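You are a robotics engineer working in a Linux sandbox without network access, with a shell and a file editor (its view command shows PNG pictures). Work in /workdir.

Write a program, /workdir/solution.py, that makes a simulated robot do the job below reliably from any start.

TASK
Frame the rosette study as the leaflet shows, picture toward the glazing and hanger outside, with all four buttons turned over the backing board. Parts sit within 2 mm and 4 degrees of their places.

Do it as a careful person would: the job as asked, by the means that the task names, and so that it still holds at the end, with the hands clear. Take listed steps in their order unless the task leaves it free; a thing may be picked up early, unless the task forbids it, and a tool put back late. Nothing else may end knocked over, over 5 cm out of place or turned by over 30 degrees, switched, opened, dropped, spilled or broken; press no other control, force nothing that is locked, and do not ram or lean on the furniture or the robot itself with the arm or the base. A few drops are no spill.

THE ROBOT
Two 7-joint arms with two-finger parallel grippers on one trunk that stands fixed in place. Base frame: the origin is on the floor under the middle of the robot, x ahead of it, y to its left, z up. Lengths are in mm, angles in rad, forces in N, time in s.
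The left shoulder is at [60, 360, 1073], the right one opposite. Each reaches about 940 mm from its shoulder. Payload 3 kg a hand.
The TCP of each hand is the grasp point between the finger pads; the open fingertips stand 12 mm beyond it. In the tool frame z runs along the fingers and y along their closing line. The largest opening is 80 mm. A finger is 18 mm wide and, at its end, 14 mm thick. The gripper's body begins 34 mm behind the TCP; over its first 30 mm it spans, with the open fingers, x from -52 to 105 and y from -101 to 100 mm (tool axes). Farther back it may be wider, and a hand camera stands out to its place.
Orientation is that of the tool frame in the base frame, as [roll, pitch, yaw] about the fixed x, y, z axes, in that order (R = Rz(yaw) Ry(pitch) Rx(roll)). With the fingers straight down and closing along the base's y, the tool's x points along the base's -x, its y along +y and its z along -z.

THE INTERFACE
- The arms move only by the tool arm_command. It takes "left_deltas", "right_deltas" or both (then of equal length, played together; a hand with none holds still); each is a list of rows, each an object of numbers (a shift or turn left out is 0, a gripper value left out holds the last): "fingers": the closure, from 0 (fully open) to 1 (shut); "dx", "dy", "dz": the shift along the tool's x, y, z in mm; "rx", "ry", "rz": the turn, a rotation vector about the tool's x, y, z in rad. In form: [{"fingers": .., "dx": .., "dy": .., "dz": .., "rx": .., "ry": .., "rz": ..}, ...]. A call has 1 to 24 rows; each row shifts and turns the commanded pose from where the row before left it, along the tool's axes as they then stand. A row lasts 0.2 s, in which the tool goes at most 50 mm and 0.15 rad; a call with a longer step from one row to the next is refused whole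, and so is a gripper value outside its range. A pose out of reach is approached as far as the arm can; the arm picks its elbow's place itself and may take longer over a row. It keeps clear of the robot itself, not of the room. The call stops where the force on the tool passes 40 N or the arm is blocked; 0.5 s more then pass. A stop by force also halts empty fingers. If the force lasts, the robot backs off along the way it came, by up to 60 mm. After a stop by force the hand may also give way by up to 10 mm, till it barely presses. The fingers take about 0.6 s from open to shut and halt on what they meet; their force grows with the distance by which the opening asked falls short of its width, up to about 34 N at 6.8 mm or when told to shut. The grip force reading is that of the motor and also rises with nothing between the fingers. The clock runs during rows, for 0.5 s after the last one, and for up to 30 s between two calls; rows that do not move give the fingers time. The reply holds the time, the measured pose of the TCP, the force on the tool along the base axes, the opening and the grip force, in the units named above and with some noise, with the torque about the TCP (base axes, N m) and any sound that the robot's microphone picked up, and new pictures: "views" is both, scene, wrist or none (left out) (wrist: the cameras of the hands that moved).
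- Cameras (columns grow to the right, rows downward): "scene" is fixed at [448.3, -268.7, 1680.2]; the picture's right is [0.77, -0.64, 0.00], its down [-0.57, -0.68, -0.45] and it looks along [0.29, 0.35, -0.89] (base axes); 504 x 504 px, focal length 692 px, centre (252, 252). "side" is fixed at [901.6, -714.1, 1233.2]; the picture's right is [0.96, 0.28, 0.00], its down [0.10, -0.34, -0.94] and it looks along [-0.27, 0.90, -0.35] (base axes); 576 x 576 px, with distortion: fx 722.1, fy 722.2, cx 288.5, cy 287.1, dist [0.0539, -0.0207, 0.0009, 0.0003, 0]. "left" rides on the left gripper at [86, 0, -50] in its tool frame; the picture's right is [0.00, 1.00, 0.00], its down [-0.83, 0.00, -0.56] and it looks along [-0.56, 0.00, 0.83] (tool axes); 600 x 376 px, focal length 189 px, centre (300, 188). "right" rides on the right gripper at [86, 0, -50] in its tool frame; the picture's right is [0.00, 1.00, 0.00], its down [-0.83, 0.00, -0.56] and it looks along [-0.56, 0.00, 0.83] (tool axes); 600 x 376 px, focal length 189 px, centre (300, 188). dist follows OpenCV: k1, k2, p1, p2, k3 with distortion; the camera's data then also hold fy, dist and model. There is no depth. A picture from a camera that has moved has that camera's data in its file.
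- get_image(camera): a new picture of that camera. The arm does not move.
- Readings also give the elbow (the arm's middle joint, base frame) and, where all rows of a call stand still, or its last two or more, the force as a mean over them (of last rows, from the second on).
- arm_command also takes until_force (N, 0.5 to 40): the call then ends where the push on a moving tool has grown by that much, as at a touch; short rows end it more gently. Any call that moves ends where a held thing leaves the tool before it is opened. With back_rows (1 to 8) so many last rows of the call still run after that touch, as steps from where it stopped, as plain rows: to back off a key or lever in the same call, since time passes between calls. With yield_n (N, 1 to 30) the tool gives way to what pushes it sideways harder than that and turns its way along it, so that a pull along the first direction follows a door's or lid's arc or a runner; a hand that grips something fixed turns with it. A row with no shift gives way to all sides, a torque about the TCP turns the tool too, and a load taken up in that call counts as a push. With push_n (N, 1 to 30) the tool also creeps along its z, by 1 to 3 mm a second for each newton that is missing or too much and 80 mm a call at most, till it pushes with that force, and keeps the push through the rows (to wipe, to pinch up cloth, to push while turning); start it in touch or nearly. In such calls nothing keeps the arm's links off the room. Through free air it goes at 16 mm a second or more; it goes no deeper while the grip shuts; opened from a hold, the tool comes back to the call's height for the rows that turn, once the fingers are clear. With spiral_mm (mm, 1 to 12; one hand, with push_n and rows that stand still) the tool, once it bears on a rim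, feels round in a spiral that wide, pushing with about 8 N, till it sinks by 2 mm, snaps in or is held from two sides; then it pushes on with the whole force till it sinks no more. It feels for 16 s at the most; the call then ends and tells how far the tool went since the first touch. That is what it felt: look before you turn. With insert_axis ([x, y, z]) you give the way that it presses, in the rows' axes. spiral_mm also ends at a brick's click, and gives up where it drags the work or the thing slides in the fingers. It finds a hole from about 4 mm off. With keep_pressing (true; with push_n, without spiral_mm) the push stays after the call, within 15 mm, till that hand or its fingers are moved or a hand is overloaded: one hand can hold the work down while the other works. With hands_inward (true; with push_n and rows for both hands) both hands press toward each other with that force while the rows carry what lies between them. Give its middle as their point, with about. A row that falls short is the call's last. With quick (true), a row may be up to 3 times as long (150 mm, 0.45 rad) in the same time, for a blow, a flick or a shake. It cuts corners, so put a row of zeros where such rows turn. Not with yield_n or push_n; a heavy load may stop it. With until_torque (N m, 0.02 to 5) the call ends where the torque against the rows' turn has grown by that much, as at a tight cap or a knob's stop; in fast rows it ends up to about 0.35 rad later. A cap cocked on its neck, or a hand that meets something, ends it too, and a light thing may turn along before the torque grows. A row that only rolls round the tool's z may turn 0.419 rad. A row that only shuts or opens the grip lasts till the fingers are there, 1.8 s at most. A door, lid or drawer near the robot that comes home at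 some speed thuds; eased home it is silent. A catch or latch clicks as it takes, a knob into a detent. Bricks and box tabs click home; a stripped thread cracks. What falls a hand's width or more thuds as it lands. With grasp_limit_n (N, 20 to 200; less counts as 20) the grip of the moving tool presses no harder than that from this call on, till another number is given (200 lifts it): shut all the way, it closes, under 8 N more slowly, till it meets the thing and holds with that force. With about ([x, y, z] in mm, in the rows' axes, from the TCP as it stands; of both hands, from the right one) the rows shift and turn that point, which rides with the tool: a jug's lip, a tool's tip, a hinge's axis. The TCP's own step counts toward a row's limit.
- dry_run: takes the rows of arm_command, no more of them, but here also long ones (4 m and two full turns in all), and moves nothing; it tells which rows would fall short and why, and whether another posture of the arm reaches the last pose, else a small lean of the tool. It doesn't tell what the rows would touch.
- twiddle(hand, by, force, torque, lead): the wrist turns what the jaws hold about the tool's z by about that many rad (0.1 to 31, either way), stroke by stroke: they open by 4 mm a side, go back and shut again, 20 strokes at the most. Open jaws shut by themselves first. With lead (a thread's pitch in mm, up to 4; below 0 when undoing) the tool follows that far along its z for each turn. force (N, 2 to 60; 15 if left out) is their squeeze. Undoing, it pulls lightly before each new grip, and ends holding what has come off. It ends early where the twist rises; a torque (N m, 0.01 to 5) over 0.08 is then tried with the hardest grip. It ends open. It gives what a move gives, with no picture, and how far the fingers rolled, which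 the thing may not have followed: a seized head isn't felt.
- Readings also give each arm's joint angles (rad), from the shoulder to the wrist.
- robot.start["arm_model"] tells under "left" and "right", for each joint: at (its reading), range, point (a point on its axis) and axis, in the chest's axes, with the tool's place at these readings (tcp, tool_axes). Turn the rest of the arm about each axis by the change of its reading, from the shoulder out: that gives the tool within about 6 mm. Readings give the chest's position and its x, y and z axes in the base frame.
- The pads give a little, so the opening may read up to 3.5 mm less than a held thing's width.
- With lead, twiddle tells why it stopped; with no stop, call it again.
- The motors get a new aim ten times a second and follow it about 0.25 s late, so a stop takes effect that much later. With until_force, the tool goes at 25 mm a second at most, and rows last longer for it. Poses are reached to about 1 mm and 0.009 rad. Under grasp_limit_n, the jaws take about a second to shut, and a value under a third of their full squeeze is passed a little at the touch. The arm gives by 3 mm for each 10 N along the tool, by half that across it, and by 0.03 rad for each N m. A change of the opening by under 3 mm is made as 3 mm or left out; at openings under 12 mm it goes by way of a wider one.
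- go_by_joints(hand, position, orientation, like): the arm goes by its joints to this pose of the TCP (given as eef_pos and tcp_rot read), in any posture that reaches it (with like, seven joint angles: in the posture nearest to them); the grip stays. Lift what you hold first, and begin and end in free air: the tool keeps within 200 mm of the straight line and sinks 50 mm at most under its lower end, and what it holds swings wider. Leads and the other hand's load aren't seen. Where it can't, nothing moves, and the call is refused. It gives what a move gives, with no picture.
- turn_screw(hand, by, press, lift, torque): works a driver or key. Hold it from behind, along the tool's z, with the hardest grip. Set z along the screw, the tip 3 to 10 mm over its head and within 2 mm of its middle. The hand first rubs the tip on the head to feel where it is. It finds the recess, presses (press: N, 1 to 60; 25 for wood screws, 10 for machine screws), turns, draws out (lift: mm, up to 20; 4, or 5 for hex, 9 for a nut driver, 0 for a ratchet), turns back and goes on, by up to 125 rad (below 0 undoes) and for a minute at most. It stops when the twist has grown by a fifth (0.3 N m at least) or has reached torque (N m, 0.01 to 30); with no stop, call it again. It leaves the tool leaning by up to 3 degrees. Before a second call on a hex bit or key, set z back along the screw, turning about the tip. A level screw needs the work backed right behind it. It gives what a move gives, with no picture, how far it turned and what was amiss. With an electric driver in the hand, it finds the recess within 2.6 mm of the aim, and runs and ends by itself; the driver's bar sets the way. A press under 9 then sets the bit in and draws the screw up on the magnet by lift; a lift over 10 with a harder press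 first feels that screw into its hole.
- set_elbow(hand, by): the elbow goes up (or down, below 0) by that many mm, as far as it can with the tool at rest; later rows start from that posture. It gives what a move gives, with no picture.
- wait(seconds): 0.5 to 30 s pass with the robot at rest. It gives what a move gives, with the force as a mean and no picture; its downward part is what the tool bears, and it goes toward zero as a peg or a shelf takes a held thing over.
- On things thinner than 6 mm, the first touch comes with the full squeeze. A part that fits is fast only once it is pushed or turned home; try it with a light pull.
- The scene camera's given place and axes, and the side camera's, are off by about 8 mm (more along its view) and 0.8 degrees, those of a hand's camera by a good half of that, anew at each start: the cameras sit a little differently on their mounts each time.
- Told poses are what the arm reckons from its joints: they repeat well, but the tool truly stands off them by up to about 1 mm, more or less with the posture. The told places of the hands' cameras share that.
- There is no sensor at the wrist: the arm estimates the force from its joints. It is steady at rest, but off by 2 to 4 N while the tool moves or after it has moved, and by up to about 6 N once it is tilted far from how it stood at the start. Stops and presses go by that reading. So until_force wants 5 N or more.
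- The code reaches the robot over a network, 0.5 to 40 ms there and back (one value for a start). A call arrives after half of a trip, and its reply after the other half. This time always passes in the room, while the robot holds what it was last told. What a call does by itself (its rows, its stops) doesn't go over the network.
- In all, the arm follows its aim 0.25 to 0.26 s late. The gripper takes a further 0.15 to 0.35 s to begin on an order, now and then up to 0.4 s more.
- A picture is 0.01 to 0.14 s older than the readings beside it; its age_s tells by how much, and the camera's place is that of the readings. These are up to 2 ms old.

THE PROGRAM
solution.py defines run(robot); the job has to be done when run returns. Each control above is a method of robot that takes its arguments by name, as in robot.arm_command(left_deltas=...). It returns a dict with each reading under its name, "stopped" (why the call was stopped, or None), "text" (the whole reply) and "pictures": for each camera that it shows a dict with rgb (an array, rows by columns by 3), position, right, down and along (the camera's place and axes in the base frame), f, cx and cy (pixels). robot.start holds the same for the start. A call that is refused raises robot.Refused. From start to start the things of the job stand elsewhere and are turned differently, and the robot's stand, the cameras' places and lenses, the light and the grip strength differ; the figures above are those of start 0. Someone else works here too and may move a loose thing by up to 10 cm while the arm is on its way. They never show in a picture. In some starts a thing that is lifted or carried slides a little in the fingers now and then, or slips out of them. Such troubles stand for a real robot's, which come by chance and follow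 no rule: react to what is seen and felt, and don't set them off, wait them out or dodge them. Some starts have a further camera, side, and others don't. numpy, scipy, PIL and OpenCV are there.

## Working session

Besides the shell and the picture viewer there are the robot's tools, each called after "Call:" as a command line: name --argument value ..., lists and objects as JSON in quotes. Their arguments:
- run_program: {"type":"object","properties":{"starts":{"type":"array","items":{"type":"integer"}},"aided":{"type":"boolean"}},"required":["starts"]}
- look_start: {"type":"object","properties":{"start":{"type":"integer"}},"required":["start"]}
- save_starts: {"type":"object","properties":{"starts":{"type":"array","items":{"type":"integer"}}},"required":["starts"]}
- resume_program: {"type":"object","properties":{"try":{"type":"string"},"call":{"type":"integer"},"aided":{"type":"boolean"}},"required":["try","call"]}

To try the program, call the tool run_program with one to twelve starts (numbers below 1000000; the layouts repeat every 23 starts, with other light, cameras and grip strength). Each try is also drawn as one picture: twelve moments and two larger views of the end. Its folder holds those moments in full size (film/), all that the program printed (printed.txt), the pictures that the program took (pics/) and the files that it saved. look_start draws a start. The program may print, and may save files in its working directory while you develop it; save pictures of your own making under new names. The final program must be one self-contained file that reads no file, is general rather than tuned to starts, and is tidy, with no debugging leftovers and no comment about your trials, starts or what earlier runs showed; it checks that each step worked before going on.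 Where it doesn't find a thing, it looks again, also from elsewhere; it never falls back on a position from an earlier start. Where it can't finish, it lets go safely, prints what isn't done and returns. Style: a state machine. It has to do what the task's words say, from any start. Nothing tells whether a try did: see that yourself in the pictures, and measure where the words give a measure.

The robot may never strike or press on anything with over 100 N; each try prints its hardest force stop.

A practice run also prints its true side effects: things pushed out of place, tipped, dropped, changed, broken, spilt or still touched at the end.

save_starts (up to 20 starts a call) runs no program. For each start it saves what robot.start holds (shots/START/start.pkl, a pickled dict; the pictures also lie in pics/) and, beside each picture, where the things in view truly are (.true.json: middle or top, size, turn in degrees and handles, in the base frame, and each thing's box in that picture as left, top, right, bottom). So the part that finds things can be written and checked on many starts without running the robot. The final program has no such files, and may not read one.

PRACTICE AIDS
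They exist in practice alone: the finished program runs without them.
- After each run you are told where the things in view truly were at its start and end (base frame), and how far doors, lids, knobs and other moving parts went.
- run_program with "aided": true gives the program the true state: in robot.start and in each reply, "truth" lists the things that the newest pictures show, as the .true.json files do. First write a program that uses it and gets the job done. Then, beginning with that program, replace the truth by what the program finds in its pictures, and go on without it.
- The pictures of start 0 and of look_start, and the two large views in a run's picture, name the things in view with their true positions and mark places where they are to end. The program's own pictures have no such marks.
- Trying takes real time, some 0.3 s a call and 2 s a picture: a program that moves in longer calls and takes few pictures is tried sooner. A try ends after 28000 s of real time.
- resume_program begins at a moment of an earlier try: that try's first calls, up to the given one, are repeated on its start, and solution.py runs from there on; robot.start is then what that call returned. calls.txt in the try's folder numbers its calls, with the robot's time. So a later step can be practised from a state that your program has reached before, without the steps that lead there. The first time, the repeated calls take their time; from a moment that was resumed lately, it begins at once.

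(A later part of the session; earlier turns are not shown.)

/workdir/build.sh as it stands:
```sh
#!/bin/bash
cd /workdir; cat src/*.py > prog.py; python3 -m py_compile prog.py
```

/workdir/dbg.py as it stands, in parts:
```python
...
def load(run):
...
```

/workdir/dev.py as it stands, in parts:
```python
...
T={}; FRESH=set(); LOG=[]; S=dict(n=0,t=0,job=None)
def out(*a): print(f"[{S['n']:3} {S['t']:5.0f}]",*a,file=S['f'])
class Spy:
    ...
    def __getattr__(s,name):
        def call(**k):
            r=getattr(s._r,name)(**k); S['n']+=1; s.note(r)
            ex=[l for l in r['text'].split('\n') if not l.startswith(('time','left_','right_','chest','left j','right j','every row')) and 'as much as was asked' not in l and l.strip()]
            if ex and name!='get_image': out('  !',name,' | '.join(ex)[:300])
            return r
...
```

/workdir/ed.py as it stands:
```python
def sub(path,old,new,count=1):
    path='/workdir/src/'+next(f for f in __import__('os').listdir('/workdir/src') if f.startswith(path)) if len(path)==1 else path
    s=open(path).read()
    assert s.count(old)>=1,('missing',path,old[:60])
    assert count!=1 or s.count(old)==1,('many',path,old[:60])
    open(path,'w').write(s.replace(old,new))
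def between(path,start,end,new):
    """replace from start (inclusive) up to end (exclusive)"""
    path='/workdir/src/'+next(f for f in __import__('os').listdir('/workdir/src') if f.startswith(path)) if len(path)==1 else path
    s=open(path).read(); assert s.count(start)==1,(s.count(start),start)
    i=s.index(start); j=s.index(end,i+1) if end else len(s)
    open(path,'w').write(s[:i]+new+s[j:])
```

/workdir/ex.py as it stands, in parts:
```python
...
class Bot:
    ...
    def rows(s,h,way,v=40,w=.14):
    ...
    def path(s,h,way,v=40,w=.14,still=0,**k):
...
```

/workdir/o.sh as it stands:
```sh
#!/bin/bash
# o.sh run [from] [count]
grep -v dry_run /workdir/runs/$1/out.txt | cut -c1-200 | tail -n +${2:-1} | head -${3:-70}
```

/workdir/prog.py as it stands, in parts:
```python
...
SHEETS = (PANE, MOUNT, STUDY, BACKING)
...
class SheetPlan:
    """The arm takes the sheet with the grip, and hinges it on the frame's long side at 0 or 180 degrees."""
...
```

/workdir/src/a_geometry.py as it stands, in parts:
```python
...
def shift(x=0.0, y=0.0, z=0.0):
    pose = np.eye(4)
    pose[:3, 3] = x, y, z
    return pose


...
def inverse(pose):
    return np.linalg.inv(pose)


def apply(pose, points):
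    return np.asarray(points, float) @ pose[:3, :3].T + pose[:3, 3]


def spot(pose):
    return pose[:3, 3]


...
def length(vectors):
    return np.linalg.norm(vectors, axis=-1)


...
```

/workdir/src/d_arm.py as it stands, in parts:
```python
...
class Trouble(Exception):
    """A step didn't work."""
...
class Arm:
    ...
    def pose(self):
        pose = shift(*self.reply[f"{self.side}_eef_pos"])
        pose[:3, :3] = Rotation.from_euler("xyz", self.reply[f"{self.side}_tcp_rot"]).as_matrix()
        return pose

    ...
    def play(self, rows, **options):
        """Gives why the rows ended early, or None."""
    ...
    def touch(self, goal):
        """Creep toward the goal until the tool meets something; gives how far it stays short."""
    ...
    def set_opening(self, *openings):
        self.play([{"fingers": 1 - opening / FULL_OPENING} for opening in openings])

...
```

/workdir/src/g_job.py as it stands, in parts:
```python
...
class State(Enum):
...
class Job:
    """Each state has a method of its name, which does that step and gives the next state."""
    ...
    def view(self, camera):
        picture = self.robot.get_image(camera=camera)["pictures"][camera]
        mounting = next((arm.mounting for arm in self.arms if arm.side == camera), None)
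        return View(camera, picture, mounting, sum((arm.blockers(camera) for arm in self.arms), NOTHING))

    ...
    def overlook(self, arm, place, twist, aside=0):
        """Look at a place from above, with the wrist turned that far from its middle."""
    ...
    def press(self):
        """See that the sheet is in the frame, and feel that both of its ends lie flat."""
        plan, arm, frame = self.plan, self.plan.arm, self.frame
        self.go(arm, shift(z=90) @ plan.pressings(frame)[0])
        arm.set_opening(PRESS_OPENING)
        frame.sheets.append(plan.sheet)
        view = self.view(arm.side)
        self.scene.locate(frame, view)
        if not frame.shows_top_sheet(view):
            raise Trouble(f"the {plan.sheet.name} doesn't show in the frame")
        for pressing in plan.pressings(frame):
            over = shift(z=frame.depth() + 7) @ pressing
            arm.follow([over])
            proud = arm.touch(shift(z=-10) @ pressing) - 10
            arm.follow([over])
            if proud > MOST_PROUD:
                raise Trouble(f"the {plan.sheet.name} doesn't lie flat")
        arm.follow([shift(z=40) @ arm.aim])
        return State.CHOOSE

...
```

```bash
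cd /workdir && sed -i "s/'every row'))/'every row','stops so far'))/" dev.py && sed -i '/stops so far: 1, the hardest at 40 N$/d' runs/015_start1/out.txt && cp -r src src_v2 && ./o.sh 015_start1 22 10; sed -n 46,51p runs/015_start1/calls.txt | cut -c1-300; ./o.sh 015_start11 8 22; sed -n 25,30p runs/015_start11/calls.txt | cut -c1-700; ls runs/015_start11/pics | head -50 | tr '\n' ' '
```

```text
[ 45    74]   see frame 0.86 moved 4.6 err [-0.4  1.   0.   0.1]
[ 47    79]   touch short 9.7 True [-1.0, 1.0, 3.7]
[ 50    84]   ! arm_command stops so far: 1, the hardest at 40 N | stopped in row 11 (left hand): the force on the tool passed its limit at 40 N (the readings are from after the stop); the commanded p
[ 50    84]   touch short 9.7 True [-1.0, -0.5, -0.7]
[ 52    87] PICK window mount left u-42 g-15 h180
[ 56    90]   see  rack 0.81 moved 1.6 err [-0.7  2.2 -0.  -0.2]
[ 56    90]   sheet 0.77 at [748.   -9.8 820.8] true [748.0, -13.0, 821.0] yaw -45.0 tilt 95 z [768.0, 874.0]
[ 59    96]   trim left [-1.   0.5 -0.3  0.2 -0.3  0.1]
[ 61    98] CARRY 
[ 64   101]   see frame 0.82 moved 0.7 err [-0.8  0.6  0.   0. ]
46 75.9 s arm_command
47 78.6 s arm_command
48 79.7 s arm_command
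49 81.6 s arm_command
50 84.2 s arm_command
51 85.3 s arm_command
[ 18    31]   survey framing rack False 
[ 18    31]   survey leaflet True ('err', array([17.9,  4.9,  0. ,  2. ]))
[ 18    31] PICK glazing pane right u42 g0 h180
[ 22    42]   see  rack 0.80 moved 3.0 err [ 0.3  0.3  0.  -0.4]
[ 22    42]   sheet 0.78 at [ 444.4 -520.6  820.9] true [444.0, -521.0, 821.0] yaw -123.0 tilt 93 z [768.0, 874.0]
[ 25    48]   trim left [-0.4  0.  -0.8 -0.6  0.1  0.1]
[ 27    50] CARRY 
[ 29    51]   ! arm_command stopped in row 5 (right hand): the held thing left the tool; the commanded pose is now the measured one
[ 29    51] PRINT carry: the right hand fell short: stopped in row 5 (right hand): the held thing left the tool; the commanded pose is now the measured one
[ 29    51] RECOVER 
[ 31    54] SURVEY 
[ 34    54]   survey leaflet True ('err', array([-4.9, -8. ,  0. ,  0.3]))
[ 34    54] PICK glazing pane right u42 g15 h180
[ 38    68]   see  rack 0.57 moved 5.0 err [2.6 0.6 0.  0.6]
[ 38    68]   sheet 0.45 at [ 441.8 -520.9  820.7] true [428.0, -452.0, 781.0] yaw -124.0 tilt 157 z [760.0, 803.0]
[ 41    74] PRINT pick: the fingers shut to 0.0 mm, which isn't the glazing pane
[ 41    74] RECOVER 
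[ 43    77] SURVEY 
[ 46    77]   survey picture frame True ('err', array([4. , 7.8, 0. , 0.6]))
[ 46    77] PICK glazing pane right u42 g-15 h180
[ 50    90]   see  rack 0.72 moved 1.5 err [-0.7  0.5 -0.  -0.2]
[ 50    90]   sheet 0.31 at [ 445.  -518.6  821. ] true [428.0, -452.0, 781.0] yaw -124.0 tilt 157 z [760.0, 803.0]
25 47.6 s arm_command
26 48.5 s arm_command
27 50.0 s arm_command
28 50.1 s dry_run
29 51.4 s arm_command
30 52.5 s arm_command
000_left.json 000_left.png 000_right.json 000_right.png 000_scene.json 000_scene.png 000_side.json 000_side.png 001_scene.json 001_scene.png 002_left.json 002_left.png 003_right.json 003_right.png 011_right.json 011_right.png 014_right.json 014_right.png 018_right.json 018_right.png 021_right.json 021_right.png 027_right.json 027_right.png 039_scene.json 039_scene.png 040_left.json 040_left.png 041_right.json 041_right.png 046_right.json 046_right.png 053_scene.json 053_scene.png 054_left.json 054_left.png 055_right.json 055_right.png 060_right.json 060_right.png 063_scene.json 063_scene.png 064_left.json 064_left.png 065_right.json 065_right.png 070_right.json 070_right.png 072_scene.json 072_scene.png 
```

View /workdir/runs/015_start11/film.png

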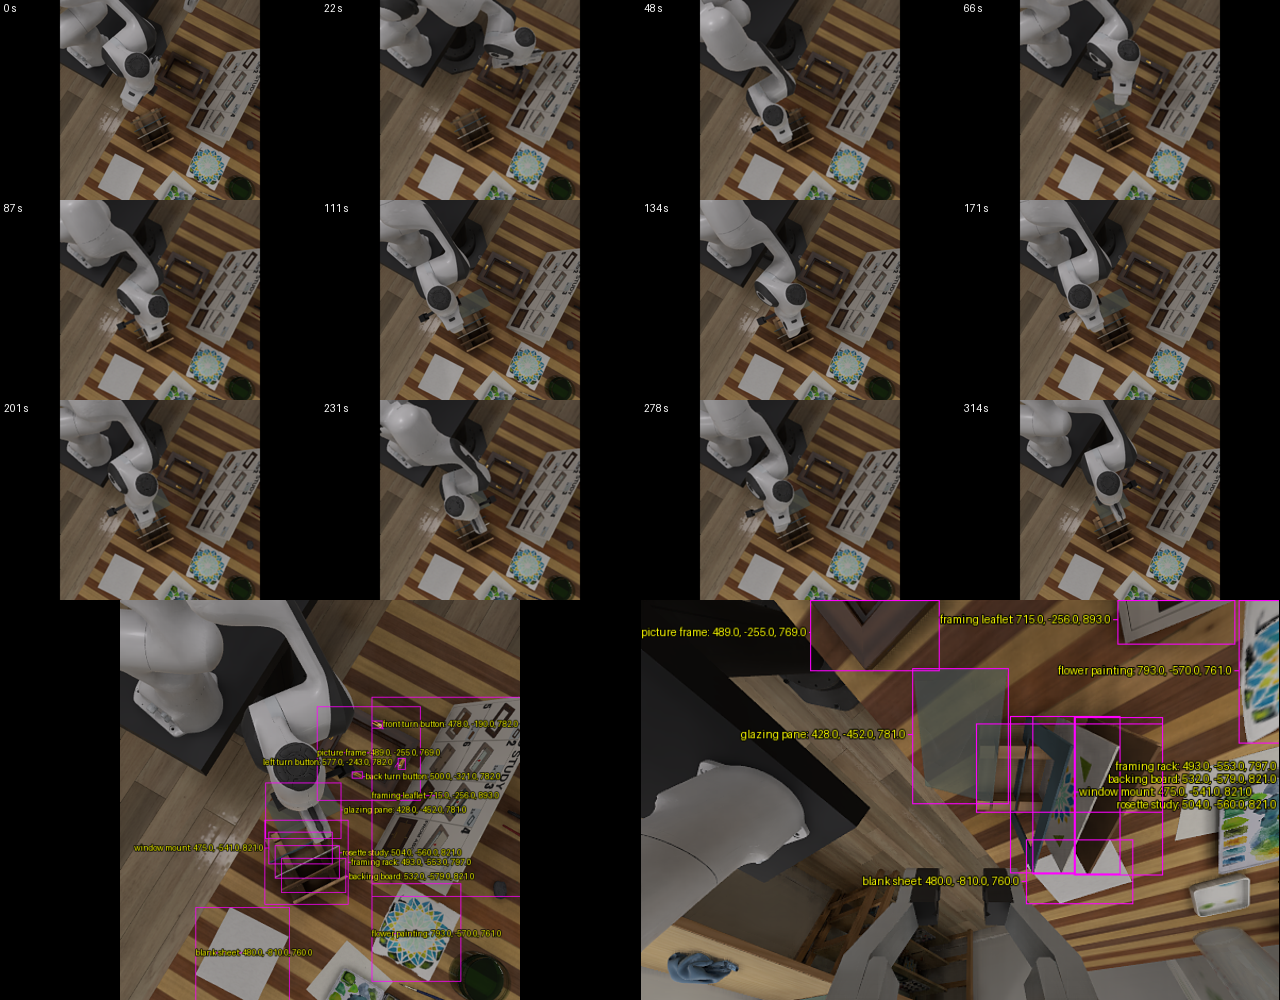

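```bash
cd /workdir && python3 - <<'EOF'
import dbg
V=dbg.load('015_start11')
v=V[38]; print(v.d['truth']['glazing pane'])
print(v.d['truth']['framing rack'])
EOF
cat mont.py; ./o.sh 011_start16 1 200 | grep -B6 -A3 "left the tool" | head -30
```

```text
{'name': 'glazing pane', 'centre': [428.0, -452.0, 781.0], 'size': [150.0, 106.0, 2.0], 'yaw': -124.0, 'tilt': 157, 'foot_top_z': [760.0, 803.0]}
{'name': 'framing rack', 'centre': [493.0, -553.0, 797.0], 'size': [130.0, 164.0, 75.0], 'yaw': -124.0, 'tilt': 0, 'foot_top_z': [760.0, 835.0]}
import sys, cv2, numpy as np
def mont(files,out,cols=2,s=1.6):
    ims=[]
    for f in files:
        im=cv2.imread(f) if isinstance(f,str) else f
        im=cv2.resize(im,None,fx=s,fy=s,interpolation=cv2.INTER_CUBIC)
        if isinstance(f,str): cv2.putText(im,f.split('/')[-1],(5,20),0,0.6,(0,255,255),2)
        ims.append(im)
    H=max(i.shape[0] for i in ims); W=max(i.shape[1] for i in ims)
    ims=[cv2.copyMakeBorder(i,0,H-i.shape[0],0,W-i.shape[1],0) for i in ims]
    while len(ims)%cols: ims.append(np.zeros_like(ims[0]))
    cv2.imwrite(out,np.vstack([np.hstack(ims[i:i+cols]) for i in range(0,len(ims),cols)]))
if __name__=='__main__':
    mont(sys.argv[4:],sys.argv[1],int(sys.argv[2]),float(sys.argv[3]))
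[142   201]   see frame 0.76 moved 1.1 err [ 1.3 -0.5  0.   0.2]
[144   206]   touch short 10.0 True [-2.2, 2.7, 2.5]
[145   207] PICK backing board right u42 g0 h180
[149   211]   see  rack 0.81 moved 0.4 err [ 0.4 -0.6 -0.   0. ]
[149   211]   sheet 0.84 at [ 602.9 -120.5  820.9] true [604.0, -124.0, 821.0] yaw -79.0 tilt 93 z [768.0, 874.0]
[152   217]   trim left [-0.1 -0.1  0.5 -0.  -0.3  0.4]
[154   219]   ! arm_command stopped in row 4 (right hand): the held thing left the tool; the commanded pose is now the measured one
[154   219] PRINT pick: the right hand fell short: stopped in row 4 (right hand): the held thing left the tool; the commanded pose is now the measured one
[154   219] RECOVER 
[154   219] FINISH 
[155   219] real 367s cpu 36s
```

```bash
cd /workdir && cat > /tmp/e2.py <<'EOF'
import sys; sys.path.insert(0,'/workdir')
from ed import *
sub('g','proud = arm.touch(shift(z=-10) @ pressing) - 10','proud = arm.touch(shift(z=-3) @ pressing) - 3')
EOF
grep -q 'shift(z=-3) @ pressing' src/g_job.py || python3 /tmp/e2.py; ./build.sh; mkdir -p drops
cat > drop.py <<'EOF'
"""practice only: lets a sheet go at a random moment of the carry, takes views, saves the job's state for resume."""
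import sys,pickle,zlib,glob
import numpy as np
import dev as D, prog as P
def state(j,start):
    h=j.planner.held; p=h or j.plan
    return dict(start={k:v for k,v in start.items() if k!='pictures'},poses=[t.pose for t in j.scene.things],nf=len(j.frame.sheets),nr=len(j.rack.sheets),turned=j.frame.turned,ev=j.scene.table.evidence,
      mount=[a.mounting for a in j.arms],aim=[a.aim for a in j.arms],hinge=j.planner.hinge,plan=(j.arms.index(p.arm),P.SHEETS.index(p.sheet),p.grip,p.hinge),homes={j.scene.things.index(t):q for t,q in j.homes.items()},n=D.S['n'],eef=[a.pose for a in j.arms])
def restore(j,s):
    for t,p in zip(j.scene.things,s['poses']): t.pose=p
    j.frame.sheets=list(P.SHEETS[:s['nf']]); j.rack.sheets=list(P.SHEETS[4-s['nr']:]); j.frame.turned=s['turned']; j.scene.table.evidence=s['ev']
    for a,m,aim in zip(j.arms,s['mount'],s['aim']): a.mounting=m; a.aim=aim
    a,k,g,h=s['plan']; j.plan=j.planner.held=P.SheetPlan(j.arms[a],P.SHEETS[k],g,h); j.planner.hinge=s['hinge']; j.planner.working=j.arms[a]
    j.homes={j.scene.things[i]:q for i,q in s['homes'].items()}
def find(robot):
    for f in glob.glob('/workdir/runs/*/state.pkl'):
        s=pickle.load(open(f,'rb'))
        if all(P.length(P.spot(e)-robot.start[h+'_eef_pos'])<2 for e,h in zip(s['eef'],('right','left'))): return s
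def dropper(robot,stop=True,ks=(0,0,1,1,2,3),span=(0,1.15)):
    rng=np.random.default_rng(zlib.crc32(robot.start['pictures']['scene']['rgb'].tobytes()))
    k=rng.choice(ks); share=rng.uniform(*span); done=[]
    def hook(P,D):
        carry=P.Job.carry
        def c(j):
            if j.plan.sheet is not P.SHEETS[k] or done: return carry(j)
            arm=j.plan.arm; play=arm.play; done.append(1)
            def p(rows,**o):
                del arm.play
                i=min(int(share*len(rows)),len(rows)-1); rows=[dict(r) for r in (rows+[{},{}])[:i+3]]; rows[i]['fingers']=.85
                D.out('NOTE drop',k,'row',i,round(share,2)); play(rows); arm.set_opening(0)
                pickle.dump(state(j,robot.start),open('state.pkl','wb'))
                raise P.Trouble('the held thing left the tool')
            arm.play=p
            if not stop: return carry(j)
            try: carry(j)
            except P.Trouble: pass
            place=P.spot(arm.pose@P.inverse(j.plan.grip))*[1,1,0]+[0,0,800]; arm.load=P.NOTHING; j.planner.held=None
            arm.set_opening(80)
            for tw,aside in((70,40),(-70,-40)): j.overlook(arm,place,tw*arm.outward,aside)
            t=D.T[j.plan.sheet.name]; D.out('NOTE lies',t,'rack',P.apply(P.inverse(j.rack.pose),t['centre']),'frame',P.apply(P.inverse(j.frame.pose),t['centre']))
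            return P.State.FINISH
        P.Job.carry=c
        if stop: P.Job.finish=lambda j: None
    return hook
EOF
cat > solution.py <<'EOF'
import sys; sys.path.insert(0,'/workdir')
import dev, drop
def run(robot): dev.run(robot,drop.dropper(robot))
EOF
```

```text
(no output)
```

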